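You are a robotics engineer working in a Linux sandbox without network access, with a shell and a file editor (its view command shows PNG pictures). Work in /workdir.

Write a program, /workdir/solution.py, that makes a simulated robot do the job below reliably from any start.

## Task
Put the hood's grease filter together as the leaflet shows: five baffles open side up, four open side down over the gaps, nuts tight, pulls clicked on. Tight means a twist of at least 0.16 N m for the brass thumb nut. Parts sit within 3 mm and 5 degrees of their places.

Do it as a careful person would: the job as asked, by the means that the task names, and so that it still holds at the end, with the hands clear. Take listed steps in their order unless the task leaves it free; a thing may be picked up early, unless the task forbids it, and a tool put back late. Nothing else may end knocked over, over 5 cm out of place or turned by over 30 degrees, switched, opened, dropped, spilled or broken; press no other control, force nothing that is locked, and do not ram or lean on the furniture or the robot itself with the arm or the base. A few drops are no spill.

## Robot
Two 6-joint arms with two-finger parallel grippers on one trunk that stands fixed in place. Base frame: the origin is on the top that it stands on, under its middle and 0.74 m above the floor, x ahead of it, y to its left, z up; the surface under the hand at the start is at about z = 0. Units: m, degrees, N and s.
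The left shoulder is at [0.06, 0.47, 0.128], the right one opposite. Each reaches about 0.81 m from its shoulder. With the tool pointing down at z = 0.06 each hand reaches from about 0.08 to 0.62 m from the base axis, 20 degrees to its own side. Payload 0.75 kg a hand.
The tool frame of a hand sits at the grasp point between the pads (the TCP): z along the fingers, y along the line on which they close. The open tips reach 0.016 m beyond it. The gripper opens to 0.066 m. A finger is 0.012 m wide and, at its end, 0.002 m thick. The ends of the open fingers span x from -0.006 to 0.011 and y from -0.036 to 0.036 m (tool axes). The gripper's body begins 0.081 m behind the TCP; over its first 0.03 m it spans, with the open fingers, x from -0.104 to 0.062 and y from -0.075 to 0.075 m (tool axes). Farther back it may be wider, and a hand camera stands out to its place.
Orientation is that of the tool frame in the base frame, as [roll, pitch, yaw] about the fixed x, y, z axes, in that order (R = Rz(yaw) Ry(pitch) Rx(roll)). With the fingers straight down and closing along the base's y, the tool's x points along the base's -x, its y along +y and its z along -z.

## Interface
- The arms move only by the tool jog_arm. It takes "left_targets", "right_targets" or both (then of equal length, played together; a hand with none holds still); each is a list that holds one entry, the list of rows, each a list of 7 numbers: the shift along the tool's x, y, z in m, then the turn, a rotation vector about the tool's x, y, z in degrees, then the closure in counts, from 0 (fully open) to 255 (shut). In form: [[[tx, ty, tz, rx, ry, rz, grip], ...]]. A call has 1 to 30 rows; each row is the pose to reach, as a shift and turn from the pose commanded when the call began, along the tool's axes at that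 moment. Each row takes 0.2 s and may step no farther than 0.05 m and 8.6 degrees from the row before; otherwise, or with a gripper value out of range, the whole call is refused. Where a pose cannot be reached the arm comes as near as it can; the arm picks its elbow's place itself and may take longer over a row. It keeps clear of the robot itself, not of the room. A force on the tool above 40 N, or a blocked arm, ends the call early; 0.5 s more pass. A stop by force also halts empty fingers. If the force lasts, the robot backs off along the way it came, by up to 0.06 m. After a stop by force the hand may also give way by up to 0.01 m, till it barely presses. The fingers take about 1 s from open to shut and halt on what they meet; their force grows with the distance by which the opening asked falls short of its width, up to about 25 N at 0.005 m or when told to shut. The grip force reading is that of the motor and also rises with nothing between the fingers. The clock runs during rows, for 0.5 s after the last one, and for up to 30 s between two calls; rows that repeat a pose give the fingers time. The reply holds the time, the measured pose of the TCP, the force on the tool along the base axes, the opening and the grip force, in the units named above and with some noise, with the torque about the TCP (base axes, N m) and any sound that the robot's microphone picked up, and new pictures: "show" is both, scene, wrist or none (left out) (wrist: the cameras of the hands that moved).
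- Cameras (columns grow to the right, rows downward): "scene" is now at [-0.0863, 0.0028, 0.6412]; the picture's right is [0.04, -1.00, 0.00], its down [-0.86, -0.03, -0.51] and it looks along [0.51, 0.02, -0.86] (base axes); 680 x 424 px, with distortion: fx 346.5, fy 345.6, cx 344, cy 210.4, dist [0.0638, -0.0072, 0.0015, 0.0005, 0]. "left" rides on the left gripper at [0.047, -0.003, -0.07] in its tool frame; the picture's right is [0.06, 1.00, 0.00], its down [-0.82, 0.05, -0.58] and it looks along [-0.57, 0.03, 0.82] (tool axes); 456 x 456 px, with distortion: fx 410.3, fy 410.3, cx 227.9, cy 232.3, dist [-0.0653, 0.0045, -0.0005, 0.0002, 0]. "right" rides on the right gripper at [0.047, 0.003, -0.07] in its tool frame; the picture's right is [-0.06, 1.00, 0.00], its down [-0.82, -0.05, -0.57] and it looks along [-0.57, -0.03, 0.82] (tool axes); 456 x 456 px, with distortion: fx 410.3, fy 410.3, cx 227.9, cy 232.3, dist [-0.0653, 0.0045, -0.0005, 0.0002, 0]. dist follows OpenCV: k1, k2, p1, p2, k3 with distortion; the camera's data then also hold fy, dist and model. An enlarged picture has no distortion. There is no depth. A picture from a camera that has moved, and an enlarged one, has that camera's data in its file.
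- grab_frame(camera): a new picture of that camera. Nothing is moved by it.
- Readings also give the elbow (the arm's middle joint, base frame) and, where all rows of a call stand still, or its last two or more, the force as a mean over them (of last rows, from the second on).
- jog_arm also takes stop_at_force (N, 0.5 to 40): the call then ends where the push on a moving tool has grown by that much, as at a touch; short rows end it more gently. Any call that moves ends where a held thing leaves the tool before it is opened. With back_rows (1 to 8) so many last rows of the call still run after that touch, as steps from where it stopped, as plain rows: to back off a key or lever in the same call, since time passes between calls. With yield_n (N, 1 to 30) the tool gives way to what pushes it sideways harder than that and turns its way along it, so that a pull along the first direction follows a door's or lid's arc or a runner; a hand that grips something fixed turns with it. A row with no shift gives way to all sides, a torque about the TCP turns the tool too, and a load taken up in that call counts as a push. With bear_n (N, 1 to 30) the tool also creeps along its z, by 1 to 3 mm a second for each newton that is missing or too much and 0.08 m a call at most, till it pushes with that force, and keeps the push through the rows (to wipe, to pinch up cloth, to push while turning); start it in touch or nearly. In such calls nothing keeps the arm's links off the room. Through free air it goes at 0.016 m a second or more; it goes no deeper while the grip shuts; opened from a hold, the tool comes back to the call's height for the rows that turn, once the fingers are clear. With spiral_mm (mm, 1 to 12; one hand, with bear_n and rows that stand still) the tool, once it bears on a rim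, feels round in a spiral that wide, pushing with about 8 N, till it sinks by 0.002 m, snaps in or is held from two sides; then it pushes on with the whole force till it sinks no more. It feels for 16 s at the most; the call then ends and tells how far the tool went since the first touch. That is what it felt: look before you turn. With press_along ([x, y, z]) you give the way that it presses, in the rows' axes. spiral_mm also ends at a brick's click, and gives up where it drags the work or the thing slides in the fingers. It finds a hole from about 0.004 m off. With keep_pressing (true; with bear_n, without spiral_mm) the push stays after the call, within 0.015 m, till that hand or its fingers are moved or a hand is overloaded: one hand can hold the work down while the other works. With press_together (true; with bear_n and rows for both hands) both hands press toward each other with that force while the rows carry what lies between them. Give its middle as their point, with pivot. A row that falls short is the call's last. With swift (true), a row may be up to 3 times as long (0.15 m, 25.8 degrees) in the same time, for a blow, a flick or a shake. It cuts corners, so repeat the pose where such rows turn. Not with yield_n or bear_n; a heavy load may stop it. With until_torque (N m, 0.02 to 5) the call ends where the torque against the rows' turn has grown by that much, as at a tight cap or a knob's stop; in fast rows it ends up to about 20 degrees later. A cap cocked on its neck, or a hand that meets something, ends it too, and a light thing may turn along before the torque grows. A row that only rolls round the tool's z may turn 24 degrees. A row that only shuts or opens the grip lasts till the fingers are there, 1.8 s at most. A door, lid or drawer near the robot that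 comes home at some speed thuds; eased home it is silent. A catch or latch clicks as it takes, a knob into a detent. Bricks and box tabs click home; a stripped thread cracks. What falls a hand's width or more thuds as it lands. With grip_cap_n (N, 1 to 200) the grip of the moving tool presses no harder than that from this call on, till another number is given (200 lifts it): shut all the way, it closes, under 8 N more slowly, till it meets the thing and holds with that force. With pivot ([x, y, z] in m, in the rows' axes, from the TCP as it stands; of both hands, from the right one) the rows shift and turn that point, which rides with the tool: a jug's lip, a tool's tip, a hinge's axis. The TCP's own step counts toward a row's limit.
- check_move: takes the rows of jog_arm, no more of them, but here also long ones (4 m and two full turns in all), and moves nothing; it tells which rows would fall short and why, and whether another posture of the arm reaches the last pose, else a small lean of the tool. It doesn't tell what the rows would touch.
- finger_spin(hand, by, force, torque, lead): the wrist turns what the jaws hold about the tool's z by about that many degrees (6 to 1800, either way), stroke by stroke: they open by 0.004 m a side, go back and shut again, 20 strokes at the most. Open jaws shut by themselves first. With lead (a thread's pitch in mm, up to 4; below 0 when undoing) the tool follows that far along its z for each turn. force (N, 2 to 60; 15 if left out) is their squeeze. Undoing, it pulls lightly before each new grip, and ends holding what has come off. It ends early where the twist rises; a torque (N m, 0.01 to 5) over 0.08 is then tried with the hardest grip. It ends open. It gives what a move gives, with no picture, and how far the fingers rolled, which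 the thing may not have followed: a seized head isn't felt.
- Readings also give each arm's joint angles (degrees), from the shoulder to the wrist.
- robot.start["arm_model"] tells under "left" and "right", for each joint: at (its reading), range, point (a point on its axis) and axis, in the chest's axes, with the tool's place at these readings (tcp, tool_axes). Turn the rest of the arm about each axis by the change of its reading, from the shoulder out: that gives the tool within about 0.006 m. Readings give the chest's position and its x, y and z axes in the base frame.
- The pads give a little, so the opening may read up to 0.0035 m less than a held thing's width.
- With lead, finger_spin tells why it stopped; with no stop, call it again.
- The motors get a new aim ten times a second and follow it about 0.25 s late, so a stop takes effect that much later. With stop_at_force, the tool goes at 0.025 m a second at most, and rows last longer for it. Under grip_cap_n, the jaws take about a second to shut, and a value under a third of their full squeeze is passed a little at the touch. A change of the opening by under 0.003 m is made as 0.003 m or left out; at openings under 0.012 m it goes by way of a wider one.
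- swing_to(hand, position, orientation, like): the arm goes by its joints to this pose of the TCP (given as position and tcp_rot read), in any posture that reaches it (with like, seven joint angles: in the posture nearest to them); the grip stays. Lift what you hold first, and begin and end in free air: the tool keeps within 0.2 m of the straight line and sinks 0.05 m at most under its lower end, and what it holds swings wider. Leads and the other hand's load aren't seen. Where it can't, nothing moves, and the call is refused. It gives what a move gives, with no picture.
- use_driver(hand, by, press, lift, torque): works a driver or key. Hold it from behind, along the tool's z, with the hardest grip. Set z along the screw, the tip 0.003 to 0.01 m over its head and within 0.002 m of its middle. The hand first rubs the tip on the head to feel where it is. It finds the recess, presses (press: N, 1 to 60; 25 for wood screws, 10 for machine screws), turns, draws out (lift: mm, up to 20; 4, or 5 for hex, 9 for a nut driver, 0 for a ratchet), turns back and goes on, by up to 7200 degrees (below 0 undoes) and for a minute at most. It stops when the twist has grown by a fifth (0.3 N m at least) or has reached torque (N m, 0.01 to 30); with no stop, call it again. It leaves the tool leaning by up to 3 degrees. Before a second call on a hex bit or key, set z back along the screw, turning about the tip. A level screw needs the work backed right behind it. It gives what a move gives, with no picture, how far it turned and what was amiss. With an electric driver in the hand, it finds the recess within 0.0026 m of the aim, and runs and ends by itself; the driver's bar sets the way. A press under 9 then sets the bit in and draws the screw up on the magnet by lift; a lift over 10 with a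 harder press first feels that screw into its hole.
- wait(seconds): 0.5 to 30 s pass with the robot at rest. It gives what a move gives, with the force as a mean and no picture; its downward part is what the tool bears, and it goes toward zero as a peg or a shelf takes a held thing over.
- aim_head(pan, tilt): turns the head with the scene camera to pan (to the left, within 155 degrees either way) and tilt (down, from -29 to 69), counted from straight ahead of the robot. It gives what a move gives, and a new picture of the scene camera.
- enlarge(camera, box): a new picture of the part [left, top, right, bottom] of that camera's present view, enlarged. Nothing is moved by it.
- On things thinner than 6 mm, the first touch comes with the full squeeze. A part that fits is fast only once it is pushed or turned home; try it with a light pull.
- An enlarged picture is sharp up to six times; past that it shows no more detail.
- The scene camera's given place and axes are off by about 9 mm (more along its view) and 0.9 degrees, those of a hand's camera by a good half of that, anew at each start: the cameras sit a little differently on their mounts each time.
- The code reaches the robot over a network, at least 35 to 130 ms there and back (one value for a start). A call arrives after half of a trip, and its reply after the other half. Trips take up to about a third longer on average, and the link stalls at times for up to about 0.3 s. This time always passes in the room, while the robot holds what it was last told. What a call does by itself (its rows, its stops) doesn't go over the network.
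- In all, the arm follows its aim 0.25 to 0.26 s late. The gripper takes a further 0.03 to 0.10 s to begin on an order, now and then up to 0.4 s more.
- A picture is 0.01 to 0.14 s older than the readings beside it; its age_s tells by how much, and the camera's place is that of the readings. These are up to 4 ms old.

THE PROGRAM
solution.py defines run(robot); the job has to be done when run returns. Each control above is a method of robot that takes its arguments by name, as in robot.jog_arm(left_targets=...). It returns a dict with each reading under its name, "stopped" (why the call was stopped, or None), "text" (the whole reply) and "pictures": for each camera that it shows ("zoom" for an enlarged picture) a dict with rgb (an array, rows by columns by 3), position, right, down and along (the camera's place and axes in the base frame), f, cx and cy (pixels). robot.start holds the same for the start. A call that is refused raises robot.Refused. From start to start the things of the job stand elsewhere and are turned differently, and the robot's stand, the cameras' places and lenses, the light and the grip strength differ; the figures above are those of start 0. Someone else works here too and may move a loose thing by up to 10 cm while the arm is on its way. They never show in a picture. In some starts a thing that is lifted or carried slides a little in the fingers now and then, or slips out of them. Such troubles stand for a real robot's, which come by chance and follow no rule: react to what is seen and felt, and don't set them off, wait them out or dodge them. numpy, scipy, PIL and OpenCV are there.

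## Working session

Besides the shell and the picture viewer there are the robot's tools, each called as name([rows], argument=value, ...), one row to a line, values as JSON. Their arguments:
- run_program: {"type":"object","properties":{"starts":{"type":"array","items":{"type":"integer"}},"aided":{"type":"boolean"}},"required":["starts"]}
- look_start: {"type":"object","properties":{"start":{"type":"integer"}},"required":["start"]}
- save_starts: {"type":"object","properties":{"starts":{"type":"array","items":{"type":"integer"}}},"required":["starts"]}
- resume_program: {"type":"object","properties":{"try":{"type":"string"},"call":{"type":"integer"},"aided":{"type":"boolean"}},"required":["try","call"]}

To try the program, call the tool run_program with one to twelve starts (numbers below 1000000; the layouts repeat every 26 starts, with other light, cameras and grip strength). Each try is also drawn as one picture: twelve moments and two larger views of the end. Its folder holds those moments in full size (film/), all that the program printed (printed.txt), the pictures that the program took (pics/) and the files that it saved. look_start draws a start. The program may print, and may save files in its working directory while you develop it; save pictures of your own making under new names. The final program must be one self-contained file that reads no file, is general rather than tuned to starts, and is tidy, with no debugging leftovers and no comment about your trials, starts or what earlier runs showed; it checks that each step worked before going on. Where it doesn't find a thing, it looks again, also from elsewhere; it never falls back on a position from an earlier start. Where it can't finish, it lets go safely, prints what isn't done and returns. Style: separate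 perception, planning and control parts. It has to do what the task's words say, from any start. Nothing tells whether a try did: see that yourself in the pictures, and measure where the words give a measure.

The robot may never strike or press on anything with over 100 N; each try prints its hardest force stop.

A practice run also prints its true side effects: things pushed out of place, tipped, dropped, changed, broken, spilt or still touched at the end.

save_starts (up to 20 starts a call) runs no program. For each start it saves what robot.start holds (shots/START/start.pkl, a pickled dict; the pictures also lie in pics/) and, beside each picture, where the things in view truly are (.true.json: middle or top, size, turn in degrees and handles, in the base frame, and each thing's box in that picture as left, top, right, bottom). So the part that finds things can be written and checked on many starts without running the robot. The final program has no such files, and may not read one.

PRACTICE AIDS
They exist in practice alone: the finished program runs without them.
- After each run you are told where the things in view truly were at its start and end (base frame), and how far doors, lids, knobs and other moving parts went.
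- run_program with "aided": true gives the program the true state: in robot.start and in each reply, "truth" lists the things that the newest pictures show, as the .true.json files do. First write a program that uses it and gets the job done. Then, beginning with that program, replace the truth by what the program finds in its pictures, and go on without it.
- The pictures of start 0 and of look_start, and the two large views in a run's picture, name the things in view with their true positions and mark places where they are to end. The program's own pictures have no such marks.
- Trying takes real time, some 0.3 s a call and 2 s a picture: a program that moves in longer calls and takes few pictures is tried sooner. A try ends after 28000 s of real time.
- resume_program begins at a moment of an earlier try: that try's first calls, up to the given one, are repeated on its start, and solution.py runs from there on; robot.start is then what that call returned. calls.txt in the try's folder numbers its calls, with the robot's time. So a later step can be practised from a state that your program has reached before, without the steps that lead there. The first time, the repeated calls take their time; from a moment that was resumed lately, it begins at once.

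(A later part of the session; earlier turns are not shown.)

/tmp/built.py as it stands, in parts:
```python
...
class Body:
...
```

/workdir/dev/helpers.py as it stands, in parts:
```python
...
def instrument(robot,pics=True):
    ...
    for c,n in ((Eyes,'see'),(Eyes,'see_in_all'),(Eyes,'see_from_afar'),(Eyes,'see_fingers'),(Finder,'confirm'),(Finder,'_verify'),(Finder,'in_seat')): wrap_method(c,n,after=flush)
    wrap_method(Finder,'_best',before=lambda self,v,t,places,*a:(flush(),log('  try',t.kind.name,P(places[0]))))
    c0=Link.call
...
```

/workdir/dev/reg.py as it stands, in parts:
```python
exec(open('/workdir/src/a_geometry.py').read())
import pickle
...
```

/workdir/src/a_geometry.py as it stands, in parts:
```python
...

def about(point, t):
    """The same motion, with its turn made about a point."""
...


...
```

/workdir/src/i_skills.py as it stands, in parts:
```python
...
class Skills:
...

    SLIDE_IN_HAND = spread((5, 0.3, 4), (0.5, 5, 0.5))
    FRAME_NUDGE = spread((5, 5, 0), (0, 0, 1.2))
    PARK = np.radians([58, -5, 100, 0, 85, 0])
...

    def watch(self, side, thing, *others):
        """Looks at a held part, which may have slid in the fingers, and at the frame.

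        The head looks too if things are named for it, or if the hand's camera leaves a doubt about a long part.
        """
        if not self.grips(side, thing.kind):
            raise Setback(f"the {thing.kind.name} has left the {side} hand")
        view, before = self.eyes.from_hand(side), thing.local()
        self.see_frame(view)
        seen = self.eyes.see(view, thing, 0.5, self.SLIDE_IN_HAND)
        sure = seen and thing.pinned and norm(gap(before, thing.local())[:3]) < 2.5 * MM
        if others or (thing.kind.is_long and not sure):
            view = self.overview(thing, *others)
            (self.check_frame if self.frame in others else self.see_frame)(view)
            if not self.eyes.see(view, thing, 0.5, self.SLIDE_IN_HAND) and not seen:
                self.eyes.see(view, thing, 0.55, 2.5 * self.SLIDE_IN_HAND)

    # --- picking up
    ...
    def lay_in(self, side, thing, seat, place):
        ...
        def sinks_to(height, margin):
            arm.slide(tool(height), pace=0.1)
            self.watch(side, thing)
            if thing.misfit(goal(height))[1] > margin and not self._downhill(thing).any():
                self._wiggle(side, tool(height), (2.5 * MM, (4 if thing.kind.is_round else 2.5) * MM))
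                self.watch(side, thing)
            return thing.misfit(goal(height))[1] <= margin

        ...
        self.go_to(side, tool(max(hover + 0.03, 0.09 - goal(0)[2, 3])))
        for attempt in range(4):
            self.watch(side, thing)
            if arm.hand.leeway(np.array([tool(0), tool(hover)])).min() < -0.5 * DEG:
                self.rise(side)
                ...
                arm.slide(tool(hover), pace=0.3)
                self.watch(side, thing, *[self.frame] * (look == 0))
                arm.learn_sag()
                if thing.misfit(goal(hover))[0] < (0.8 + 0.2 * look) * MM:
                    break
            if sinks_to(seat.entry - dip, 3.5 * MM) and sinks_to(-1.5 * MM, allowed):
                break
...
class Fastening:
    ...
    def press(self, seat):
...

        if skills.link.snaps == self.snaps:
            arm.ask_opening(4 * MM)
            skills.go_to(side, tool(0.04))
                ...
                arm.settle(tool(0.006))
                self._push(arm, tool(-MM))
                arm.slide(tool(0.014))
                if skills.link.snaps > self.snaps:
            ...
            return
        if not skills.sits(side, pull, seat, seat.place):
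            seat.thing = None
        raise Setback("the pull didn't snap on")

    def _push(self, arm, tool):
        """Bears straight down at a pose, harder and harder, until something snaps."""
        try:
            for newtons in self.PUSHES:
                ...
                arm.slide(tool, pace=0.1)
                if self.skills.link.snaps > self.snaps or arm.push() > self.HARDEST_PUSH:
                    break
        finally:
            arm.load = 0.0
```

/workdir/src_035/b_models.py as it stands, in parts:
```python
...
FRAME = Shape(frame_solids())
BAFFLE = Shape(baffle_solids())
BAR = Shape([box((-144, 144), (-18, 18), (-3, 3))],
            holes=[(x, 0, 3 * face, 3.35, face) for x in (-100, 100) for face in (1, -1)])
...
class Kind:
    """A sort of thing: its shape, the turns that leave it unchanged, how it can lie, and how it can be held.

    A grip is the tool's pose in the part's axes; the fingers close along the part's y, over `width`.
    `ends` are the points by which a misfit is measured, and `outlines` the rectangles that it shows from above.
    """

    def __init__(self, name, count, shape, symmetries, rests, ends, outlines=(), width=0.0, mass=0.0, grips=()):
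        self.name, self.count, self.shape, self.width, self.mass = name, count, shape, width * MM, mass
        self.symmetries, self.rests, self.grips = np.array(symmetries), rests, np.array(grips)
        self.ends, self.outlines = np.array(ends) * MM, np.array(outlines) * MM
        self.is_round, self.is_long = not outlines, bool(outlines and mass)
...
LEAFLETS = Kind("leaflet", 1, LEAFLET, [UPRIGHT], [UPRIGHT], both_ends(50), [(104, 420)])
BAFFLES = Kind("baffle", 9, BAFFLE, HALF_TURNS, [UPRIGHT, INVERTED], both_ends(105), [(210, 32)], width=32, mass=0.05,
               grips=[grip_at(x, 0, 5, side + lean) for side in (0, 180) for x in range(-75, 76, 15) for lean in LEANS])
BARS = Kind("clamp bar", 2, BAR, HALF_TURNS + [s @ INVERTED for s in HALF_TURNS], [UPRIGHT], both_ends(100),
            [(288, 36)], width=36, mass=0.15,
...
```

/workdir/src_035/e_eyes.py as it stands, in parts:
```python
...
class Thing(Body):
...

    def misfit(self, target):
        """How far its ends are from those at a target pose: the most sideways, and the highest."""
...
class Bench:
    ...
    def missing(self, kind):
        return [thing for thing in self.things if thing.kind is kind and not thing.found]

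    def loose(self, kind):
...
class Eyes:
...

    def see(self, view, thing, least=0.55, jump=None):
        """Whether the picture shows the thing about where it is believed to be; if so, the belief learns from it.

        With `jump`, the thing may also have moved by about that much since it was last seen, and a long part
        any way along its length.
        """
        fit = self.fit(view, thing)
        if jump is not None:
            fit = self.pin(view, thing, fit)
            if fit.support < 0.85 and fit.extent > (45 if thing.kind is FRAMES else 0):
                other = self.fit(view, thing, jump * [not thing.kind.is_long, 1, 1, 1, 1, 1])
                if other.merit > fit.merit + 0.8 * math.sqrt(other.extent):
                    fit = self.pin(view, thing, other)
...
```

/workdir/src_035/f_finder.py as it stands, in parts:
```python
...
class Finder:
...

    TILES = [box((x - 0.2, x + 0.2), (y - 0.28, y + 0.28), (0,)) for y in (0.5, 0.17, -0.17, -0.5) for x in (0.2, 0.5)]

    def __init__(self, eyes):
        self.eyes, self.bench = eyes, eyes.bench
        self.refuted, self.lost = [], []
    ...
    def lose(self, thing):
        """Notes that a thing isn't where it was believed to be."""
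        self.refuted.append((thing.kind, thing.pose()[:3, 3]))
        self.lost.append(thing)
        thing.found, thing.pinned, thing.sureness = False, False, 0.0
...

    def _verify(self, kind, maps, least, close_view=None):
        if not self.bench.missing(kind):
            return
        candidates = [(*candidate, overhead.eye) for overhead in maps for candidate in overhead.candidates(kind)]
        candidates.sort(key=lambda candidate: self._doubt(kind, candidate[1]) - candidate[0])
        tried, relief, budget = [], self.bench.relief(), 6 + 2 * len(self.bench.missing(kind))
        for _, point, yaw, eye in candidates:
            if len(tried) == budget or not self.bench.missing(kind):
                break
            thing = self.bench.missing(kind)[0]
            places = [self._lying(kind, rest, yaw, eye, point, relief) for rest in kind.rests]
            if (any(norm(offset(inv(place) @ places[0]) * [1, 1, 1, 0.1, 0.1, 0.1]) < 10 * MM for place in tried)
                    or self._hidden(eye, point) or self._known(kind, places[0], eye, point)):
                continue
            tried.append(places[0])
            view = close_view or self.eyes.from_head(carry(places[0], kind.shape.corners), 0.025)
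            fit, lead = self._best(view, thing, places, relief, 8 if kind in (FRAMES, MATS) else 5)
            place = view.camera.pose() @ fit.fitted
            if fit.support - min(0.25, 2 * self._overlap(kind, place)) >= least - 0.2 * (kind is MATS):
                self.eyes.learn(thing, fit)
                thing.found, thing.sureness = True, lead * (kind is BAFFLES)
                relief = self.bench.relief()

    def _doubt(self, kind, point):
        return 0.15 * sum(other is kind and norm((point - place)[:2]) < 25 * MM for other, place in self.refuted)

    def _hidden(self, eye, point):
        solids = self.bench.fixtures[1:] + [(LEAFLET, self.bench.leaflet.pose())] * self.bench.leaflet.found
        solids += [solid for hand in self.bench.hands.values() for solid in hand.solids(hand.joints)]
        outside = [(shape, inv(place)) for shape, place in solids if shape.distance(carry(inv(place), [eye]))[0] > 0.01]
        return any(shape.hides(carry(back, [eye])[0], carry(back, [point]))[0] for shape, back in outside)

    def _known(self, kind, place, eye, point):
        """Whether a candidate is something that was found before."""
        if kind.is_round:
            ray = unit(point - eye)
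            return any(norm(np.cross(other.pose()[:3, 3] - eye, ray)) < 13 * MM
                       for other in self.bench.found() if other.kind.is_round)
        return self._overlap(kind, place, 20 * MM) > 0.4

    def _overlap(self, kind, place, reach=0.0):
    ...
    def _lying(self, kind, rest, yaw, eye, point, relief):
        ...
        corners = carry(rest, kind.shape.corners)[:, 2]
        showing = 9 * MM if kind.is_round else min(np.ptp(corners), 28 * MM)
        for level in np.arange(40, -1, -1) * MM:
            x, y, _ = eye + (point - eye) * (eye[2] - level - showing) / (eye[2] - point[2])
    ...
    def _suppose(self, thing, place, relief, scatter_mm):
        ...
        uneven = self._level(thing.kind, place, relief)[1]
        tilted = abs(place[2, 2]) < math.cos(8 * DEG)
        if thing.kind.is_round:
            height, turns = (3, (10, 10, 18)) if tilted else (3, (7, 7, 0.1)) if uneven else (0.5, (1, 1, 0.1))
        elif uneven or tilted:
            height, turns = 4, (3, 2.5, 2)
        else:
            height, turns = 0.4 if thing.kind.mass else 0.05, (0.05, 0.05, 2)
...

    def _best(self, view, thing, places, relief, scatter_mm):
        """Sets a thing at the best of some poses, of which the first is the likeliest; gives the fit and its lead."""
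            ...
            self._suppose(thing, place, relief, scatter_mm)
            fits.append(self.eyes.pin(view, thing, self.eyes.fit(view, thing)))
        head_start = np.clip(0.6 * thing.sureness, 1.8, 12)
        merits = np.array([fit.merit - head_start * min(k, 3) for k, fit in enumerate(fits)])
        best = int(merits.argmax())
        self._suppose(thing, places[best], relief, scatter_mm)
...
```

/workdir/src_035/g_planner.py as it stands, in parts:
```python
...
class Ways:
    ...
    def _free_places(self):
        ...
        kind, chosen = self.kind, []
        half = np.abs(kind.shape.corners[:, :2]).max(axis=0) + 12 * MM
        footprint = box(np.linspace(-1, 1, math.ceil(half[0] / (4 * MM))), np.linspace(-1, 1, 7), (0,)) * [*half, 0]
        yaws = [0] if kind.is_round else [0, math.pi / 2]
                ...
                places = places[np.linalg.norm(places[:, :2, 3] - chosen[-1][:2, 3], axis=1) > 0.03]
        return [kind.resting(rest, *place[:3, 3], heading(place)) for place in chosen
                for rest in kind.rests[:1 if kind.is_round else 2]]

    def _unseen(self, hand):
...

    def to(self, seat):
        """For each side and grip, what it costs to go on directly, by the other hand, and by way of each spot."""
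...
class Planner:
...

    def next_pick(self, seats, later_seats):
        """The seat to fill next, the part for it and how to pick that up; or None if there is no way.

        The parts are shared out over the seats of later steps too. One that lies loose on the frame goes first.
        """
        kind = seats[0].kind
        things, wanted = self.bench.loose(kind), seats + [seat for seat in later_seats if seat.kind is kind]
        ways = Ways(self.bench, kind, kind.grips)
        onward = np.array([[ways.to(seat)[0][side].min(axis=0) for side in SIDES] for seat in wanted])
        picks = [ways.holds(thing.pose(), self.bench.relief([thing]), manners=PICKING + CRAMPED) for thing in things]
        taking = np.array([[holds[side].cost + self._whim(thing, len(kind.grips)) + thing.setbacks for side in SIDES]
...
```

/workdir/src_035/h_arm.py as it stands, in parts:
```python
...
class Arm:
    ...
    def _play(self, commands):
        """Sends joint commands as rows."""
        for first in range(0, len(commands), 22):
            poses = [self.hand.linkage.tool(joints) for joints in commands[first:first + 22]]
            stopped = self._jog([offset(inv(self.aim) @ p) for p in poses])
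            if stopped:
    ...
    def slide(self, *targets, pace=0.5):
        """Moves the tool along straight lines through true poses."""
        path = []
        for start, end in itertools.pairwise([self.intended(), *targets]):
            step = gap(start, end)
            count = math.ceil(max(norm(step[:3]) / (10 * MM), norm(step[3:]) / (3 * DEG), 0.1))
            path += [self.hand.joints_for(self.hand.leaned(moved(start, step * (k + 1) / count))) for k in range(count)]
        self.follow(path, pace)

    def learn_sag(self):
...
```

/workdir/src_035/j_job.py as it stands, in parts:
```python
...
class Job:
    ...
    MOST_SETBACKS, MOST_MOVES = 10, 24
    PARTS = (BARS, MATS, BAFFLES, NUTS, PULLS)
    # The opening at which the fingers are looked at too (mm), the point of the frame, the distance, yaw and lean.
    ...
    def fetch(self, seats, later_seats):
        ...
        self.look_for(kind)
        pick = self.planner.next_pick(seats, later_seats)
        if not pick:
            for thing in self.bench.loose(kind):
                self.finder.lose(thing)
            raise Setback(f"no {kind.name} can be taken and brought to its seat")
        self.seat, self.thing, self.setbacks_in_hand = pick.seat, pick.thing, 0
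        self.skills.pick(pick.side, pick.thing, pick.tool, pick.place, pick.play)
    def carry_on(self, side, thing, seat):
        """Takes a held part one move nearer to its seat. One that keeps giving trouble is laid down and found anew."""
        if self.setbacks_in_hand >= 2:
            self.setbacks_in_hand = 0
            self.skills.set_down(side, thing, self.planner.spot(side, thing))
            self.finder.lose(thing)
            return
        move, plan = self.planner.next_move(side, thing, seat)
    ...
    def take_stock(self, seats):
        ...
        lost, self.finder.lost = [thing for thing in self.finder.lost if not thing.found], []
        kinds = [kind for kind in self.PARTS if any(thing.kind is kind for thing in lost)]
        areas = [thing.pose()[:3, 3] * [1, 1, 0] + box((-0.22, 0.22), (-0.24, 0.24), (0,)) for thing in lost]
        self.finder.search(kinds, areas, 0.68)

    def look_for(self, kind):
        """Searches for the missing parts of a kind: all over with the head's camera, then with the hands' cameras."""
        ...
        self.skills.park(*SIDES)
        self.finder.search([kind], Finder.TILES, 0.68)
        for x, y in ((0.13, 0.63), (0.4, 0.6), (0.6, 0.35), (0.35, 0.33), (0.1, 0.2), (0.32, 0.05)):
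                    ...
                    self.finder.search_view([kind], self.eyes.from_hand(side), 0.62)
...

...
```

```bash
cd /workdir/dev; cat > /tmp/e1.py <<'EOF'
from edit import *
# ---- rows never step too far
sub('a_geometry.py',('''def about(point, t):''','''def waypoints(poses, longest_shift, longest_turn):
    """The poses after the first, with as many in between as keep each step within these lengths."""
    found = []
    for start, end in itertools.pairwise(poses):
        step = gap(start, end)
        count = math.ceil(max(norm(step[:3]) / longest_shift, norm(step[3:]) / longest_turn, 0.1))
        found += [moved(start, step * (k + 1) / count) for k in range(count)]
    return found


def about(point, t):'''))
sub('h_arm.py',('''        for first in range(0, len(commands), 22):
            poses = [self.hand.linkage.tool(joints) for joints in commands[first:first + 22]]
''','''        rows = waypoints([self.aim, *map(self.hand.linkage.tool, commands)], 48 * MM, 8.3 * DEG)
        for first in range(0, len(rows), 21):
            poses = rows[first:first + 21]
'''),
('''        path = []
        for start, end in itertools.pairwise([self.intended(), *targets]):
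            step = gap(start, end)
            count = math.ceil(max(norm(step[:3]) / (10 * MM), norm(step[3:]) / (3 * DEG), 0.1))
            path += [self.hand.joints_for(self.hand.leaned(moved(start, step * (k + 1) / count))) for k in range(count)]
        self.follow(path, pace)
''','''        poses = waypoints([self.intended(), *targets], 10 * MM, 3 * DEG)
        self.follow([self.hand.joints_for(self.hand.leaned(tool)) for tool in poses], pace)
'''))
# ---- several kinds of jump
sub('e_eyes.py',('''    def see(self, view, thing, least=0.55, jump=None):
        """Whether the picture shows the thing about where it is believed to be; if so, the belief learns from it.

        With `jump`, the thing may also have moved by about that much since it was last seen, and a long part
        any way along its length.
        """
        fit = self.fit(view, thing)
        if jump is not None:
            fit = self.pin(view, thing, fit)
            if fit.support < 0.85 and fit.extent > (45 if thing.kind is FRAMES else 0):
                other = self.fit(view, thing, jump * [not thing.kind.is_long, 1, 1, 1, 1, 1])
''','''    def see(self, view, thing, least, *jumps):
        """Whether the picture shows the thing about where it is believed to be; if so, the belief learns from it.

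        With `jumps`, the thing may also have moved by about one of them since it was last seen, and a long part
        any way along its length.
        """
        fit = self.fit(view, thing)
        if jumps:
            fit = self.pin(view, thing, fit)
            if fit.support < 0.85 and fit.extent > (45 if thing.kind is FRAMES else 0):
                others = [self.fit(view, thing, jump * [not thing.kind.is_long, 1, 1, 1, 1, 1]) for jump in jumps]
                other = max(others, key=lambda fit: fit.merit)
'''),
('''    def misfit(self, target):''','''    def recast(self, kind):
        """Describes a loose baffle as one that lies on its side from now on, or no longer so."""
        self.kind, self.shape = kind, kind.shape
        self.set_loose(self.pose() @ (inv(ON_EDGE) if kind is EDGEWISE else ON_EDGE), spread(2, 2))

    def misfit(self, target):'''))
sub('i_skills.py',('''    SLIDE_IN_HAND = spread((5, 0.3, 4), (0.5, 5, 0.5))
''','''    SLIDE_IN_HAND, PIVOT_IN_HAND = spread((5, 0.3, 4), (0.5, 5, 0.5)), spread((1.3, 0.3, 1.1), (0.5, 9, 0.5))
'''),
('''    def watch(self, side, thing, *others):
        """Looks at a held part, which may have slid in the fingers, and at the frame.

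        The head looks too if things are named for it, or if the hand's camera leaves a doubt about a long part.
        """
''','''    def watch(self, side, thing, *others, bearing=False):
        """Looks at the frame and at a held part, which may have moved in the fingers. Returns whether that shows.

        The head looks too if things are named for it, or if the hand's camera leaves a doubt about a long part.
        A round part that is `bearing` on its seat only pivots.
        """
'''),
('''        view, before = self.eyes.from_hand(side), thing.local()
        self.see_frame(view)
        seen = self.eyes.see(view, thing, 0.5, self.SLIDE_IN_HAND)
''','''        view, before = self.eyes.from_hand(side), thing.local()
        self.see_frame(view)
        jumps = [self.PIVOT_IN_HAND, self.SLIDE_IN_HAND][:2 - bearing] if thing.kind.is_round else [self.SLIDE_IN_HAND]
        seen = self.eyes.see(view, thing, 0.5, *jumps)
'''),
('''            if not self.eyes.see(view, thing, 0.5, self.SLIDE_IN_HAND) and not seen:
                self.eyes.see(view, thing, 0.55, 2.5 * self.SLIDE_IN_HAND)
''','''            seen |= self.eyes.see(view, thing, 0.5, *jumps)
            seen = seen or self.eyes.see(view, thing, 0.55, 2.5 * self.SLIDE_IN_HAND)
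        return seen
'''),
('''            arm.slide(tool(height), pace=0.1)
            self.watch(side, thing)
''','''            arm.slide(tool(height), pace=0.1)
            self.watch(side, thing, bearing=True)
'''),
('''else 2.5) * MM))
                self.watch(side, thing)
''','''else 2.5) * MM))
                self.watch(side, thing, bearing=True)
'''),
('''        for attempt in range(4):
            self.watch(side, thing)
''','''        for attempt in range(4):
            seen = self.watch(side, thing)
'''),
('''                self.watch(side, thing, *[self.frame] * (look == 0))
''','''                seen |= self.watch(side, thing, *[self.frame] * (look == 0))
'''),
('''            if sinks_to(seat.entry - dip''','''            if not seen and thing.setbacks < 4:
                raise Setback(f"it doesn't show how the {seat.name} lies in the fingers")
            if sinks_to(seat.entry - dip'''),
# ---- press
('''        if skills.link.snaps == self.snaps:
            arm.ask''','''        felt = False
        if skills.link.snaps == self.snaps:
            arm.ask'''),
('''                self._push(arm, tool(-MM))
''','''                felt |= self._push(arm, tool(-MM))
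'''),
('''        if not skills.sits(side, pull, seat, seat.place):
            seat.thing = None
''','''        if not felt:
            skills.finder.lose(pull)
        if not felt or not skills.sits(side, pull, seat, seat.place):
            seat.thing = None
'''),
('''        """Bears straight down at a pose, harder and harder, until something snaps."""
''','''        """Bears straight down at a pose, harder and harder, until something snaps. Returns whether it met anything."""
'''),
('''                if self.skills.link.snaps > self.snaps or arm.push() > self.HARDEST_PUSH:
                    break
''','''                if gap(arm.hand.pose(), tool)[2] > 5 * MM:
                    return False
                if self.skills.link.snaps > self.snaps or arm.push() > self.HARDEST_PUSH:
                    break
            return True
'''))
# ---- baffles that lie rolled or on their sides
sub('b_models.py',('''BAFFLE = Shape(baffle_solids())
''','''ON_EDGE = turn(X, math.pi / 2)
BAFFLE, BAFFLE_ON_EDGE = Shape(baffle_solids()), Shape(carry(ON_EDGE, solid) for solid in baffle_solids())
'''),
('''BAFFLES = Kind("baffle", 9, BAFFLE, HALF_TURNS, [UPRIGHT, INVERTED], both_ends(105), [(210, 32)], width=32, mass=0.05,
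               grips=[grip_at(x, 0, 5, side + lean) for side in (0, 180) for x in range(-75, 76, 15) for lean in LEANS])
''','''ROLLS = [turn(X, angle * DEG) for angle in (0, 180, 90, -90, 28, -28, 152, -152, 58, -58, 122, -122)]
BAFFLES = Kind("baffle", 9, BAFFLE, HALF_TURNS, ROLLS, both_ends(105), [(210, 32)], width=32, mass=0.05,
               grips=[grip_at(x, 0, 5, side + lean) for side in (0, 180) for x in range(-75, 76, 15) for lean in LEANS])
# A baffle on its side is taken across its height and put down leaning, so that it settles on its web.
EDGEWISE = Kind("baffle", 0, BAFFLE_ON_EDGE, [UPRIGHT, turn(Y, math.pi)], [s @ turn(X, -30 * DEG) for s in HALF_TURNS],
                both_ends(105), [(210, 14)], width=14, mass=0.05,
                grips=[s @ grip_at(x, 16, 11, lean) for s in HALF_TURNS for x in range(-45, 46, 15) for lean in LEANS])
'''))
sub('g_planner.py',('''        half = np.abs(kind.shape.corners[:, :2]).max(axis=0) + 12 * MM
''','''        half = np.abs(kind.shape.corners[:, :2]).max(axis=0) + np.array([12, 26 if kind is EDGEWISE else 12]) * MM
'''),
('''    def to(self, seat):''','''    def cheapest(self, seat):
        """For each side and grip, what it costs to go on to a seat, or for a baffle on its side to be put down."""
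        if self.kind is EDGEWISE:
            return [np.min([puts[side].cost for puts, _ in self.spots], axis=0, initial=HOPELESS) for side in SIDES]
        options, _ = self.to(seat)
        return [options[side].min(axis=0) for side in SIDES]

    def to(self, seat):'''),
('''    def next_pick(self, seats, later_seats):
        """The seat to fill next, the part for it and how to pick that up; or None if there is no way.
''','''    def next_pick(self, kind, seats, later_seats):
        """The seat to fill next, the part of this kind for it and how to pick that up; or None if there is no way.
'''),
('''        kind = seats[0].kind
        things, wanted = self.bench.loose(kind), seats + [seat for seat in later_seats if seat.kind is kind]
''','''        things, wanted = self.bench.loose(kind), seats + [seat for seat in later_seats if seat.kind is kind]
        if not things:
            return None
'''),
('''np.array([[ways.to(seat)[0][side].min(axis=0) for side in SIDES] for seat in wanted])''','''np.array([ways.cheapest(seat) for seat in wanted])'''))
sub('j_job.py',('''        pick = self.planner.next_pick(seats, later_seats)
        if not pick:
            for thing in self.bench.loose(kind):
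                self.finder.lose(thing)
            raise Setback(f"no {kind.name} can be taken and brought to its seat")
''','''        pick = self.planner.next_pick(EDGEWISE, seats, []) or self.planner.next_pick(kind, seats, later_seats)
        if not pick:
            for thing in self.bench.loose(kind) + self.bench.loose(EDGEWISE):
                self.finder.lose(thing)
            raise Setback(f"no {kind.name} is to be seen that can be taken and brought to its seat")
'''),
('''        """Takes a held part one move nearer to its seat. One that keeps giving trouble is laid down and found anew."""
        if self.setbacks_in_hand >= 2:
''','''        """Takes a held part one move nearer to its seat.

        One that keeps giving trouble, or that lay on its side, is laid down and found anew.
        """
        if self.setbacks_in_hand >= 2 or thing.kind is EDGEWISE:
'''),
('''        self.searched_for = set(self.bench.missing(kind))
        if not self.bench.loose(kind):
            raise Setback(f"no {kind.name} is to be seen")
''','''        self.searched_for = set(self.bench.missing(kind))
'''))
sub('f_finder.py',('''        self.refuted.append((thing.kind, thing.pose()[:3, 3]))
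''','''        if thing.kind is EDGEWISE:
            thing.recast(BAFFLES)
        self.refuted.append((thing.kind, thing.pose()[:3, 3]))
'''))
EOF
PYTHONPATH=. python3 /tmp/e1.py; cat load.py devform.py; sed -n 88,100p ../src/a_geometry.py
```

```text
"""exec this to get the src modules plus debugging helpers (they live in module 'sol', so that states can be pickled)"""
import glob,os,sys,types
sys.path.insert(0,'/workdir/dev')
sol=sys.modules['sol']=types.ModuleType('sol')
for _f in sorted(glob.glob('/workdir/src/[a-z]_*.py'))+['/workdir/dev/helpers.py']: exec(compile(open(_f).read(),_f,'exec'),sol.__dict__)
globals().update({k:v for k,v in sol.__dict__.items() if not k.startswith('__') and k!='run'})
exec(open('/workdir/dev/load.py').read())
def run(robot): dev_run(robot,stop=lambda job:Dbg.n>=12)
    for start, end in itertools.pairwise(poses):
        step = gap(start, end)
        count = math.ceil(max(norm(step[:3]) / longest_shift, norm(step[3:]) / longest_turn, 0.1))
        found += [moved(start, step * (k + 1) / count) for k in range(count)]
    return found


def about(point, t):
    """The same motion, with its turn made about a point."""
    return pose(point) @ t @ pose(-np.asarray(point))


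def carry(t, points):
```

```bash
cd /workdir/dev; cat > /tmp/e2.py <<'EOF'
from edit import *
cut('f_finder.py','    def _verify(self','    def _doubt(self','''    def _verify(self, kind, maps, least, close_view=None):
        """Tries the likeliest places of these maps; for long parts, then also those on top of known things."""
        if not self.bench.missing(kind):
            return
        candidates = [(*candidate, overhead.eye) for overhead in maps for candidate in overhead.candidates(kind)]
        candidates.sort(key=lambda candidate: self._doubt(kind, candidate[1]) - candidate[0])
        tried, relief = [], self.bench.relief()
        for on_others in (False, True)[:1 + bool(kind.is_long and self.refuted and not close_view)]:
            budget = len(tried) + 6 + 2 * len(self.bench.missing(kind))
            for _, point, yaw, eye in candidates:
                if len(tried) == budget or not self.bench.missing(kind):
                    break
                place = self._lying(kind, UPRIGHT, yaw, eye, point, relief)
                if (any(norm(offset(inv(other) @ place) * [1, 1, 1, 0.1, 0.1, 0.1]) < 10 * MM for other in tried)
                        or self._hidden(eye, point) or self._known(kind, place, eye, point) != on_others):
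                    continue
                tried.append(place)
                view = close_view or self.eyes.from_head(carry(place, kind.shape.corners), 0.025)
                places = [self._lying(kind, rest, yaw, eye, point, relief) for rest in kind.rests]
                if self._discover(view, self.bench.missing(kind)[0], places, relief, least):
                    relief = self.bench.relief()

    def _discover(self, view, thing, places, relief, least):
        """Takes a missing thing as found if a picture shows it clearly at one of these poses."""
        kind = thing.kind
        fit, lead = self._best(view, thing, places, relief, 8 if kind in (FRAMES, MATS) else 5)
        overlap = self._overlap(kind, view.camera.pose() @ fit.fitted)
        if self._clarity(kind, fit) - min(0.25, 2 * overlap) < least:
            return False
        if kind.is_long and self._borrowed(view, thing, fit) > 0.4 * fit.merit:
            return False
        self.eyes.learn(thing, fit)
        thing.found, thing.sureness = True, lead * (kind is BAFFLES)
        if kind is BAFFLES and abs(thing.pose()[2, 1]) > math.sin(48 * DEG):
            thing.recast(EDGEWISE)
        return True

    @staticmethod
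    def _clarity(kind, fit):
        """How clearly a fit shows a thing. Any straight edge passes for a long part's side, so its ends count more."""
        return (fit.support + fit.pinned) / 2 - 0.04 if kind.is_long else fit.support + 0.2 * (kind is MATS)

    def _borrowed(self, view, thing, fit):
        """The merit of the known things' edges that show where a thing, as it was fitted, would hide them."""
        back, merit = inv(fit.fitted), 0.0
        points = carry(view.camera.pose() @ fit.fitted, thing.shape.skin(8 * MM))
        for other in self.bench.found():
            if not other.parent and other.shape.distance(carry(inv(other.pose()), points)).min() < 0.02:
                known = self.eyes.fit(view, other)
                if known.support:
                    edges = carry(back @ known.fitted, known.shape.points[known.chosen])
                    merit += (known.weight * (known.found - Fit.BY_CHANCE)) @ thing.shape.hides(back[:3, 3], edges, MM)
        return merit

''')
sub('f_finder.py',('''        showing = 9 * MM if kind.is_round else min(np.ptp(corners), 28 * MM)
''','''        showing = 9 * MM if kind.is_round else min(np.ptp(corners), (20 if kind.is_long else 28) * MM)
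'''),
('''        tilted = abs(place[2, 2]) < math.cos(8 * DEG)
''','''        tilted = abs(place[2, 2]) < math.cos(8 * DEG) or thing.kind is EDGEWISE
'''),
('''        elif uneven or tilted:
            height, turns = 4, (3, 2.5, 2)
''','''        elif uneven or tilted:
            height, turns = (6, (7, 3.5, 2)) if tilted else (4, (3, 2.5, 2))
'''),
('''            fits.append(self.eyes.pin(view, thing, self.eyes.fit(view, thing)))
''','''            fits.append(self.eyes.pin(view, thing, self.eyes.fit(view, thing)))
            if len(fits) == 2 and thing.kind.is_long and max(self._clarity(thing.kind, fit) for fit in fits) > 0.74:
                break
'''))
sub('/workdir/dev/helpers.py',("    wrap_method(Finder,'_best',","    wrap_method(Finder,'_borrowed',before=lambda self,*a:setattr(Dbg,'keep',list(Dbg.fits)),after=lambda self,r,dt,v,t,f:(setattr(Dbg,'fits',Dbg.keep),log('    borrowed %.0f of %.0f'%(r,f.merit),P(v.camera.pose()@f.fitted),'%.1fs'%dt)))\n    wrap_method(Finder,'_best',"))
EOF
PYTHONPATH=. python3 /tmp/e2.py; cat > /tmp/t1.py <<'EOF'
exec(open('/workdir/dev/load.py').read())
exec(open('/workdir/dev/replay.py').read())
import os; os.chdir('/tmp')
run=sys.argv[1]
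out=[]
def redo(run,call,place):
    ck=max(c for c in cks(run) if c<=call); job=restore(run,ck); f=job.finder; b=job.bench
    v=view_of(job,run,call)
    if not b.missing(BAFFLES):
        t=min(b.loose(BAFFLES),key=lambda t:norm(t.pose()[:2,3]-place[:2,3])); f.lose(t)
    t=b.missing(BAFFLES)[0]; relief=b.relief(); eye=v.camera.pose()[:3,3]
    top=place[:3,3]+7*MM*Z; point=eye+(top-eye)*(eye[2]-0.02)/(eye[2]-top[2])
    t0=time.time()
    places=[f._lying(BAFFLES,r,heading(place),eye,point,relief) for r in BAFFLES.rests]
    fit,lead=f._best(v,t,places,relief,5); pl=v.camera.pose()@fit.fitted
    print(run,call,P(place)[:16],'->',P(pl),'roll %.0f'%(math.asin(pl[2,1])/DEG),'%.2f/%.2f cl %.2f merit %.0f lead %.0f'%(fit.support,fit.pinned,f._clarity(BAFFLES,fit),fit.merit,lead),'ov %.2f'%f._overlap(BAFFLES,pl),'borrowed %.0f'%f._borrowed(v,t,fit),'%.1fs'%(time.time()-t0),flush=True)
    out.append(draw(fit))
want=set(map(int,sys.argv[2:]))
for c,l in loglines(run):
    if c in want and l.startswith('try baffle'):
        x,y,z,yaw,_=nums(l); redo(run,c,flat(x*MM,y*MM,z*MM,yaw*DEG))
mont(out[:9],3,'/workdir/a.png',0.8)
EOF
python3 /tmp/t1.py 035_start116 152 153 155 156 158 171 423 425 447 608 610 682 684 2>&1 | tail -20
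```

```text
035_start116 152 (368 261 16.0 ya -> (378 261 16.0 yaw -0.1 tilt 0.0) roll -0 0.59/0.47 cl 0.49 merit 25 lead 2 ov 0.02 borrowed 6 2.9s
035_start116 153 (371 309 16.0 ya -> (376 288 19.4 yaw 6.1 tilt 60.2) roll 60 0.66/0.43 cl 0.51 merit 22 lead 2 ov 0.00 borrowed 1 2.7s
035_start116 155 (537 -34 16.0 ya -> (535 -31 19.4 yaw 88.7 tilt 133.0) roll -47 0.80/0.60 cl 0.66 merit 32 lead 4 ov 0.36 borrowed 4 2.6s
035_start116 156 (311 260 16.0 ya -> (317 257 20.6 yaw -1.4 tilt 11.7) roll -11 0.68/0.74 cl 0.67 merit 30 lead 1 ov 0.00 borrowed 14 2.7s
035_start116 158 (417 261 16.0 ya -> (403 261 13.8 yaw -0.4 tilt 1.5) roll -1 0.60/0.36 cl 0.44 merit 25 lead 5 ov 0.02 borrowed 7 2.4s
035_start116 171 (369 261 16.0 ya -> (361 268 24.6 yaw 4.3 tilt 90.6) roll 89 0.67/0.57 cl 0.58 merit 28 lead 4 ov 0.00 borrowed -0 2.5s
035_start116 423 (368 252 16.0 ya -> (376 250 25.4 yaw -11.3 tilt 90.2) roll 90 0.89/0.83 cl 0.82 merit 59 lead 28 ov 0.00 borrowed -0 2.5s
035_start116 425 (383 249 16.0 ya -> (376 251 24.5 yaw -11.4 tilt 90.1) roll 90 0.91/0.89 cl 0.86 merit 63 lead 30 ov 0.00 borrowed -0 2.5s
035_start116 447 (318 -68 35.0 ya -> (323 -69 36.8 yaw 1.1 tilt 176.7) roll 3 0.73/0.59 cl 0.62 merit 34 lead 5 ov 0.00 borrowed 17 2.6s
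035_start116 608 (366 250 16.0 ya -> (375 250 26.4 yaw -11.3 tilt 90.3) roll 90 0.91/0.89 cl 0.86 merit 60 lead 27 ov 0.00 borrowed 1 2.3s
035_start116 610 (383 247 16.0 ya -> (377 251 23.9 yaw -11.5 tilt 90.1) roll 90 0.89/0.85 cl 0.83 merit 60 lead 30 ov 0.00 borrowed 0 2.3s
035_start116 682 (327 23 25.0 yaw -> (320 28 35.4 yaw 1.8 tilt 93.0) roll 83 0.75/0.48 cl 0.57 merit 35 lead 4 ov 0.00 borrowed 14 2.6s
035_start116 684 (331 32 17.0 yaw -> (320 28 36.8 yaw 1.8 tilt 92.9) roll 83 0.76/0.50 cl 0.59 merit 35 lead 3 ov 0.00 borrowed 15 2.6s
```

```bash
cd /workdir/dev; cat > /tmp/t2.py <<'EOF'
exec(open('/workdir/dev/load.py').read())
exec(open('/workdir/dev/replay.py').read())
import os; os.chdir('/tmp')
run='035_start116'
job=restore(run,145); f=job.finder; b=job.bench
for call in (151,):
    v=view_of(job,run,call); o=Overhead(v,20*MM)
    for k in (BAFFLES,EDGEWISE):
        print([(round(float(s),2),(p[:2]*1000).round().tolist(),round(y/DEG)) for s,p,y in sorted(o.candidates(k),key=lambda c:-c[0])[:14]])
t=b.missing(BAFFLES)[0]; relief=b.relief(); out=[]
for call in (152,171):
  v=view_of(job,run,call)
  res=[]
  for x in (370,385):
   for y in (250,258):
    for yaw in (0,4):
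      place=flat(x*MM,y*MM,33*MM,yaw*DEG)@turn(Y,-4.4*DEG)@turn(X,-math.pi/2*(1))
      for pl in (place,place@INVERTED):
        f._suppose(t,pl,relief,5); fit=job.eyes.pin(v,t,job.eyes.fit(v,t)); q=v.camera.pose()@fit.fitted
        res.append((fit.merit,fit,q))
  res.sort(key=lambda r:-r[0])
  for m,fit,q in res[:9]: print(call,'%.0f %.2f/%.2f'%(m,fit.support,fit.pinned),P(q),'pitch %.1f'%(math.asin(q[2,0])/DEG))
  out.append(draw(res[0][1]))
mont(out,2,'/workdir/a.png',1.0)
EOF
python3 /tmp/t2.py
```

```text
[(0.72, [333.0, 337.0], 0), (0.71, [496.0, 409.0], 90), (0.71, [496.0, 435.0], 90), (0.71, [333.0, -131.0], 0), (0.7, [322.0, 514.0], 0), (0.69, [322.0, 454.0], 0), (0.68, [498.0, 397.0], 90), (0.65, [361.0, -129.0], 0), (0.65, [360.0, 514.0], 0), (0.64, [372.0, 262.0], 0), (0.64, [372.0, 514.0], 0), (0.62, [498.0, 357.0], 90), (0.6, [354.0, 337.0], 0), (0.59, [457.0, 100.0], -88)]
[(0.67, [385.0, 288.0], 4), (0.63, [472.0, 433.0], 90), (0.63, [337.0, -81.0], 0), (0.62, [411.0, 291.0], 4), (0.62, [307.0, -81.0], 0), (0.57, [342.0, -65.0], -2), (0.57, [631.0, -48.0], -4), (0.56, [370.0, 268.0], 0), (0.56, [472.0, 406.0], 90), (0.56, [322.0, 480.0], 0), (0.56, [337.0, 177.0], 4), (0.55, [372.0, 288.0], 4), (0.54, [333.0, 193.0], 2), (0.54, [192.0, 94.0], -88)]
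152 27 0.70/0.47 (384 249 27.8 yaw 0.2 tilt 98.1) pitch -0.7
152 26 0.68/0.43 (385 246 28.0 yaw -0.8 tilt 107.0) pitch 2.2
152 25 0.82/0.72 (373 276 40.4 yaw 2.8 tilt 89.6) pitch 5.4
152 25 0.68/0.38 (378 245 32.9 yaw -1.3 tilt 107.1) pitch 3.8
152 25 0.71/0.50 (383 246 27.8 yaw -1.1 tilt 107.1) pitch 3.4
152 25 0.72/0.68 (385 246 29.6 yaw -0.5 tilt 72.9) pitch 1.6
152 23 0.68/0.38 (357 249 25.1 yaw 0.3 tilt 98.1) pitch -1.2
152 22 0.72/0.68 (376 244 33.2 yaw -2.2 tilt 72.8) pitch 5.1
152 22 0.70/0.49 (384 245 30.4 yaw -0.5 tilt 107.1) pitch 1.3
171 51 0.90/0.92 (374 277 36.6 yaw 3.4 tilt 90.2) pitch 3.7
171 49 0.89/0.93 (374 277 36.1 yaw 3.4 tilt 90.2) pitch 3.8
171 44 0.87/0.95 (375 278 34.8 yaw 3.3 tilt 90.1) pitch 3.9
171 28 0.69/0.47 (389 244 30.0 yaw -0.6 tilt 100.8) pitch 1.1
171 26 0.66/0.57 (362 264 32.5 yaw 2.8 tilt 90.7) pitch 4.9
171 23 0.67/0.46 (385 243 30.5 yaw 0.6 tilt 100.8) pitch -1.5
171 21 0.75/0.62 (374 277 36.3 yaw 3.4 tilt 89.4) pitch 3.7
171 17 0.63/0.50 (385 245 28.0 yaw -0.1 tilt 79.0) pitch 0.3
171 15 0.60/0.46 (387 244 30.2 yaw -1.6 tilt 78.9) pitch 3.4
```

```bash
cd /workdir/dev; cat > /tmp/e3.py <<'EOF'
from edit import *
cut('e_eyes.py','    def recast(self','    def misfit(self','')
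sub('e_eyes.py',('''        self.kind, self.shape = kind, kind.shape
        self.found, self.pinned, self.sureness, self.setbacks = False, False, 0.0, 0
''','''        self.kind, self.found, self.pinned, self.sureness, self.setbacks = kind, False, False, 0.0, 0

    @property
    def shape(self):
        return self.kind.shape
'''),
('''        return [thing for thing in self.things if thing.kind is kind and not thing.found]
''','''        """The things not found that may turn out to be of this kind."""
        return [thing for thing in self.things if thing.kind.name == kind.name and not thing.found]
'''))
sub('b_models.py',('''ON_EDGE = turn(X, math.pi / 2)
BAFFLE, BAFFLE_ON_EDGE = Shape(baffle_solids()), Shape(carry(ON_EDGE, solid) for solid in baffle_solids())
''','''BAFFLE = Shape(baffle_solids())
BAFFLE_ON_SIDE = Shape(carry(turn(X, math.pi / 2), solid) for solid in baffle_solids())
'''),
('''    """A sort of thing: its shape, the turns that leave it unchanged, how it can lie, and how it can be held.

''','''    """A sort of thing: its shape, the turns that leave it unchanged, how it can lie, and how it can be held.

    The first two `rests` are the likely ones; it is put down in one of the `lays`.
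'''),
('''    def __init__(self, name, count, shape, symmetries, rests, ends, outlines=(), width=0.0, mass=0.0, grips=()):
''','''    def __init__(self, name, count, shape, symmetries, rests, ends, outlines=(), width=0.0, mass=0.0, grips=(),
                 lays=(np.eye(4),)):
'''),
('''        self.symmetries, self.rests, self.grips = np.array(symmetries), rests, np.array(grips)
''','''        self.symmetries, self.rests, self.grips, self.lays = np.array(symmetries), rests, np.array(grips), lays
'''))
cut('b_models.py','ROLLS = [','BARS = Kind','''ROLLS = [turn(X, angle * DEG) for angle in (0, 180, 28, -28, 152, -152)]
BAFFLES = Kind("baffle", 9, BAFFLE, HALF_TURNS, ROLLS, both_ends(105), [(210, 32)], width=32, mass=0.05, lays=ROLLS[:2],
               grips=[grip_at(x, 0, 5, side + lean) for side in (0, 180) for x in range(-75, 76, 15) for lean in LEANS])
# A baffle that has fallen on its side is taken across its height and put down leaning, so that it settles on its web.
EDGEWISE = Kind("baffle", 0, BAFFLE_ON_SIDE, [UPRIGHT, turn(Y, math.pi)], ROLLS, both_ends(105), [(210, 14)], width=14,
                mass=0.05, lays=[spin @ turn(X, -30 * DEG) for spin in HALF_TURNS],
                grips=[s @ grip_at(x, 16, 11, lean) for s in HALF_TURNS for x in range(-45, 46, 15) for lean in LEANS])
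''')
sub('g_planner.py',('''        return [kind.resting(rest, *place[:3, 3], heading(place)) for place in chosen
                for rest in kind.rests[:1 if kind.is_round else 2]]
''','''        return [kind.resting(lay, *place[:3, 3], heading(place)) for place in chosen for lay in kind.lays]
'''))
sub('j_job.py',('''    PARTS = (BARS, MATS, BAFFLES, NUTS, PULLS)''','''    PARTS = (BARS, MATS, BAFFLES, EDGEWISE, NUTS, PULLS)'''),
('''        kinds = [kind for kind in self.PARTS if any(thing.kind is kind for thing in lost)]
''','''        kinds = self.alike(*(thing.kind for thing in lost))
'''),
('''    def look_for(self, kind):''','''    def alike(self, *kinds):
        """The kinds as which parts of these kinds may be found."""
        return [other for other in self.PARTS if any(other.name == kind.name for kind in kinds)]

    def look_for(self, kind):'''),
('''self.finder.search([kind], Finder.TILES, 0.68)''','''self.finder.search(self.alike(kind), Finder.TILES, 0.68)'''),
('''self.finder.search_view([kind],''','''self.finder.search_view(self.alike(kind),'''),
('''self.finder.search([kind], Finder.TILES, 0.55)''','''self.finder.search(self.alike(kind), Finder.TILES, 0.55)'''))
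sub('f_finder.py',('''        if thing.kind is EDGEWISE:
            thing.recast(BAFFLES)
        self.refuted''','''        self.refuted'''))
cut('f_finder.py','''                places = [self._lying(kind, rest, yaw, eye, point, relief) for rest in kind.rests]
                if self._discover''','''        overlap = self._overlap(kind, view.camera''','''                if self._discover(view, kind, (yaw, eye, point), relief, least):
                    relief = self.bench.relief()

    def _discover(self, view, kind, sighting, relief, least):
        """Takes a missing thing as found if a picture shows it clearly, lying in some way where it was sighted.

        A long part that nearly fits is tried once more where that fit has put it, since it may rest otherwise there.
        """
        thing = self.bench.missing(kind)[0]
        thing.kind, results = kind, []
        for _ in range(1 + kind.is_long):
            places = [self._lying(kind, rest, *sighting, relief) for rest in kind.rests]
            results.append(self._best(view, thing, places, relief, 8 if kind in (FRAMES, MATS) else 5))
            fit, place = results[-1][0], view.camera.pose() @ results[-1][0].fitted
            if not least - 0.15 < self._clarity(kind, fit) < self.CLEAR:
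                break
            top = carry(place, kind.shape.corners)[:, 2].max()
            sighting = heading(place), sighting[1], np.r_[place[:2, 3], top]
        fit, lead = max(results, key=lambda result: result[0].merit)
''')
sub('f_finder.py',('''        if kind is BAFFLES and abs(thing.pose()[2, 1]) > math.sin(48 * DEG):
            thing.recast(EDGEWISE)
''',''),
('''for fit in fits) > 0.74:''','''for fit in fits) > self.CLEAR:'''),
('''    def __init__(self, eyes):
        self.eyes, self.bench = eyes, eyes.bench''','''    CLEAR = 0.74

    def __init__(self, eyes):
        self.eyes, self.bench = eyes, eyes.bench'''),
('''for x in (0.2, 0.5)]

    CLEAR''','''for x in (0.2, 0.5)]
    CLEAR'''))
cut('f_finder.py','''    @staticmethod
    def _level(''','''    def _best(self''','''    @staticmethod
    def _ground(kind, place, relief):
        """The height and the slope at which a thing at this pose would balance, and whether other things bear it."""
        if not kind.mass:
            return 0.0, 0.0, False
        along = np.linspace(-1, 1, 40) * (5 * MM if kind.is_round else kind.ends[1, 0])
        heights = relief.under(place[:3, 3] + np.outer(along, rot(Z * heading(place))[:, 0]))
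        halves = heights.reshape(2, -1).max(axis=1)
        uneven = bool(np.ptp(halves) > 2 * MM or halves.min() > 12 * MM)
        if kind.is_round:
            return float(halves.min()), 0.0, uneven
        slopes = (heights[20:] - heights[:20, None]) / (along[20:] - along[:20, None])
        levels = heights[:20, None] - slopes * along[:20, None]
        return float(levels.max()), float(slopes.flat[levels.argmax()]), uneven

    def _lying(self, kind, rest, yaw, eye, point, relief):
        """The pose of a thing whose top shows on the ray to a point and that lies in this way on what is under it."""
        corners = carry(rest, kind.shape.corners)[:, 2]
        showing = 9 * MM if kind.is_round else 28 * MM if kind is FRAMES else np.ptp(corners)
        for level in np.arange(45, -1, -1) * MM:
            x, y, _ = eye + (point - eye) * (eye[2] - level - showing) / (eye[2] - point[2])
            ground, slope, _ = self._ground(kind, flat(x, y, 0, yaw), relief)
            if level <= max(ground + 0.5 * MM, 15 * MM * (kind is BARS)):
                break
        return kind.resting(turn(Y, -math.atan(slope) * (level <= ground + MM)), x, y, 0, yaw), level

    def _suppose(self, thing, place, relief, scatter_mm):
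        """Sets a thing at a pose, with as much doubt about its height and tilt as what it lies on leaves."""
        kind = thing.kind
        level, _, uneven = self._ground(kind, place, relief)
        tilted = abs(place[2, 2]) < math.cos(8 * DEG)
        if kind.is_round:
            height, turns = (3, (10, 10, 18)) if tilted else (3, (7, 7, 0.1)) if uneven else (0.5, (1, 1, 0.1))
        elif tilted or kind is EDGEWISE:
            height, turns = 6, (7, 3.5, 2)
        elif uneven or (kind.mass and abs(carry(place, kind.shape.corners)[:, 2].min() - level) > 1.5 * MM):
            height, turns = 4, (3, 2.5, 2)
        else:
            height, turns = 0.4 if kind.mass else 0.05, (0.05, 0.05, 2)
        lengthwise = scatter_mm * (1.8 if kind.is_long else 1)
        thing.set_loose(place, spread((lengthwise, scatter_mm, 5 if kind is BARS else height), turns))

''')
sub('f_finder.py',('''        return kind.resting(turn(Y, -math.atan(slope) * (level <= ground + MM)), x, y, 0, yaw), level
''','''        pitch = -math.atan(slope) if level <= ground + MM else 0.0
        return flat(x, y, level - corners.min(), yaw) @ turn(Y, pitch) @ rest
'''))
EOF
PYTHONPATH=. python3 /tmp/e3.py; sed -n '/def _verify/,/def _clarity/p' ../src/f_finder.py
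cat > /tmp/t1.py <<'EOF'
exec(open('/workdir/dev/load.py').read())
exec(open('/workdir/dev/replay.py').read())
import os; os.chdir('/tmp')
run='035_start116'
for ck,wide,close in ((145,151,152),(145,151,171)):
  for kind in (BAFFLES,EDGEWISE):
    job=restore(run,ck); f=job.finder; b=job.bench
    o=Overhead(view_of(job,run,wide),20*MM); v=view_of(job,run,close)
    for s,p,yaw in sorted(o.candidates(kind),key=lambda c:-c[0]):
        if norm(p[:2]-[0.385,0.275])<0.05 and b.missing(kind):
            t=b.missing(kind)[0]; t0=time.time(); r=f._discover(v,kind,(yaw,o.eye,p),b.relief(),0.68)
            print(close,kind is EDGEWISE,(p*1000).round(),round(yaw/DEG),r,P(t.pose()),'%.1f'%(time.time()-t0),flush=True)
EOF
python3 /tmp/t1.py
```

```text
    def _verify(self, kind, maps, least, close_view=None):
        """Tries the likeliest places of these maps; for long parts, then also those on top of known things."""
        if not self.bench.missing(kind):
            return
        candidates = [(*candidate, overhead.eye) for overhead in maps for candidate in overhead.candidates(kind)]
        candidates.sort(key=lambda candidate: self._doubt(kind, candidate[1]) - candidate[0])
        tried, relief = [], self.bench.relief()
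        for on_others in (False, True)[:1 + bool(kind.is_long and self.refuted and not close_view)]:
            budget = len(tried) + 6 + 2 * len(self.bench.missing(kind))
            for _, point, yaw, eye in candidates:
                if len(tried) == budget or not self.bench.missing(kind):
                    break
                place = self._lying(kind, UPRIGHT, yaw, eye, point, relief)
                if (any(norm(offset(inv(other) @ place) * [1, 1, 1, 0.1, 0.1, 0.1]) < 10 * MM for other in tried)
                        or self._hidden(eye, point) or self._known(kind, place, eye, point) != on_others):
                    continue
                tried.append(place)
                view = close_view or self.eyes.from_head(carry(place, kind.shape.corners), 0.025)
                if self._discover(view, kind, (yaw, eye, point), relief, least):
                    relief = self.bench.relief()

    def _discover(self, view, kind, sighting, relief, least):
        """Takes a missing thing as found if a picture shows it clearly, lying in some way where it was sighted.

        A long part that nearly fits is tried once more where that fit has put it, since it may rest otherwise there.
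        """
        thing = self.bench.missing(kind)[0]
        thing.kind, results = kind, []
        for _ in range(1 + kind.is_long):
            places = [self._lying(kind, rest, *sighting, relief) for rest in kind.rests]
            results.append(self._best(view, thing, places, relief, 8 if kind in (FRAMES, MATS) else 5))
            fit, place = results[-1][0], view.camera.pose() @ results[-1][0].fitted
            if not least - 0.15 < self._clarity(kind, fit) < self.CLEAR:
                break
            top = carry(place, kind.shape.corners)[:, 2].max()
            sighting = heading(place), sighting[1], np.r_[place[:2, 3], top]
        fit, lead = max(results, key=lambda result: result[0].merit)
        overlap = self._overlap(kind, view.camera.pose() @ fit.fitted)
        if self._clarity(kind, fit) - min(0.25, 2 * overlap) < least:
            return False
        if kind.is_long and self._borrowed(view, thing, fit) > 0.4 * fit.merit:
            return False
        self.eyes.learn(thing, fit)
        thing.found, thing.sureness = True, lead * (kind is BAFFLES)
        return True

    @staticmethod
    def _clarity(kind, fit):
152 False [372. 262.  20.] 0 False (369 261 16.0 yaw 0.0 tilt 0.0) 1.6
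152 False [373. 310.  20.] 6 False (362 304 22.7 yaw 6.0 tilt 28.0) 1.3
152 False [420. 262.  20.] 0 False (408 260 24.0 yaw -0.7 tilt 4.6) 2.7
152 False [409. 313.  20.] 6 False (391 304 29.7 yaw 6.0 tilt 28.3) 1.3
152 False [385. 280.  20.] 4 False (387 285 23.0 yaw 4.0 tilt 4.1) 2.6
152 False [411. 282.  20.] 4 False (385 283 29.7 yaw 3.0 tilt 28.3) 2.6
152 False [366. 240.  20.] 12 False (365 240 14.0 yaw 12.0 tilt 3.8) 0.6
152 True [385. 288.  20.] 4 True (378 280 29.7 yaw 3.0 tilt 4.6) 0.4
171 False [372. 262.  20.] 0 False (361 255 22.7 yaw 0.2 tilt 28.0) 2.6
171 False [373. 310.  20.] 6 False (362 304 22.7 yaw 6.0 tilt 28.0) 1.2
171 False [420. 262.  20.] 0 False (411 259 24.0 yaw 0.0 tilt 175.4) 1.3
171 False [409. 313.  20.] 6 False (391 304 29.7 yaw 6.0 tilt 28.3) 1.3
171 False [385. 280.  20.] 4 False (374 282 29.7 yaw 5.2 tilt 28.2) 2.6
171 False [411. 282.  20.] 4 False (392 273 30.7 yaw 4.0 tilt 28.3) 1.3
171 False [366. 240.  20.] 12 False (356 236 19.7 yaw 12.0 tilt 28.2) 0.7
171 True [385. 288.  20.] 4 True (378 280 30.8 yaw 3.1 tilt 4.4) 0.4
```

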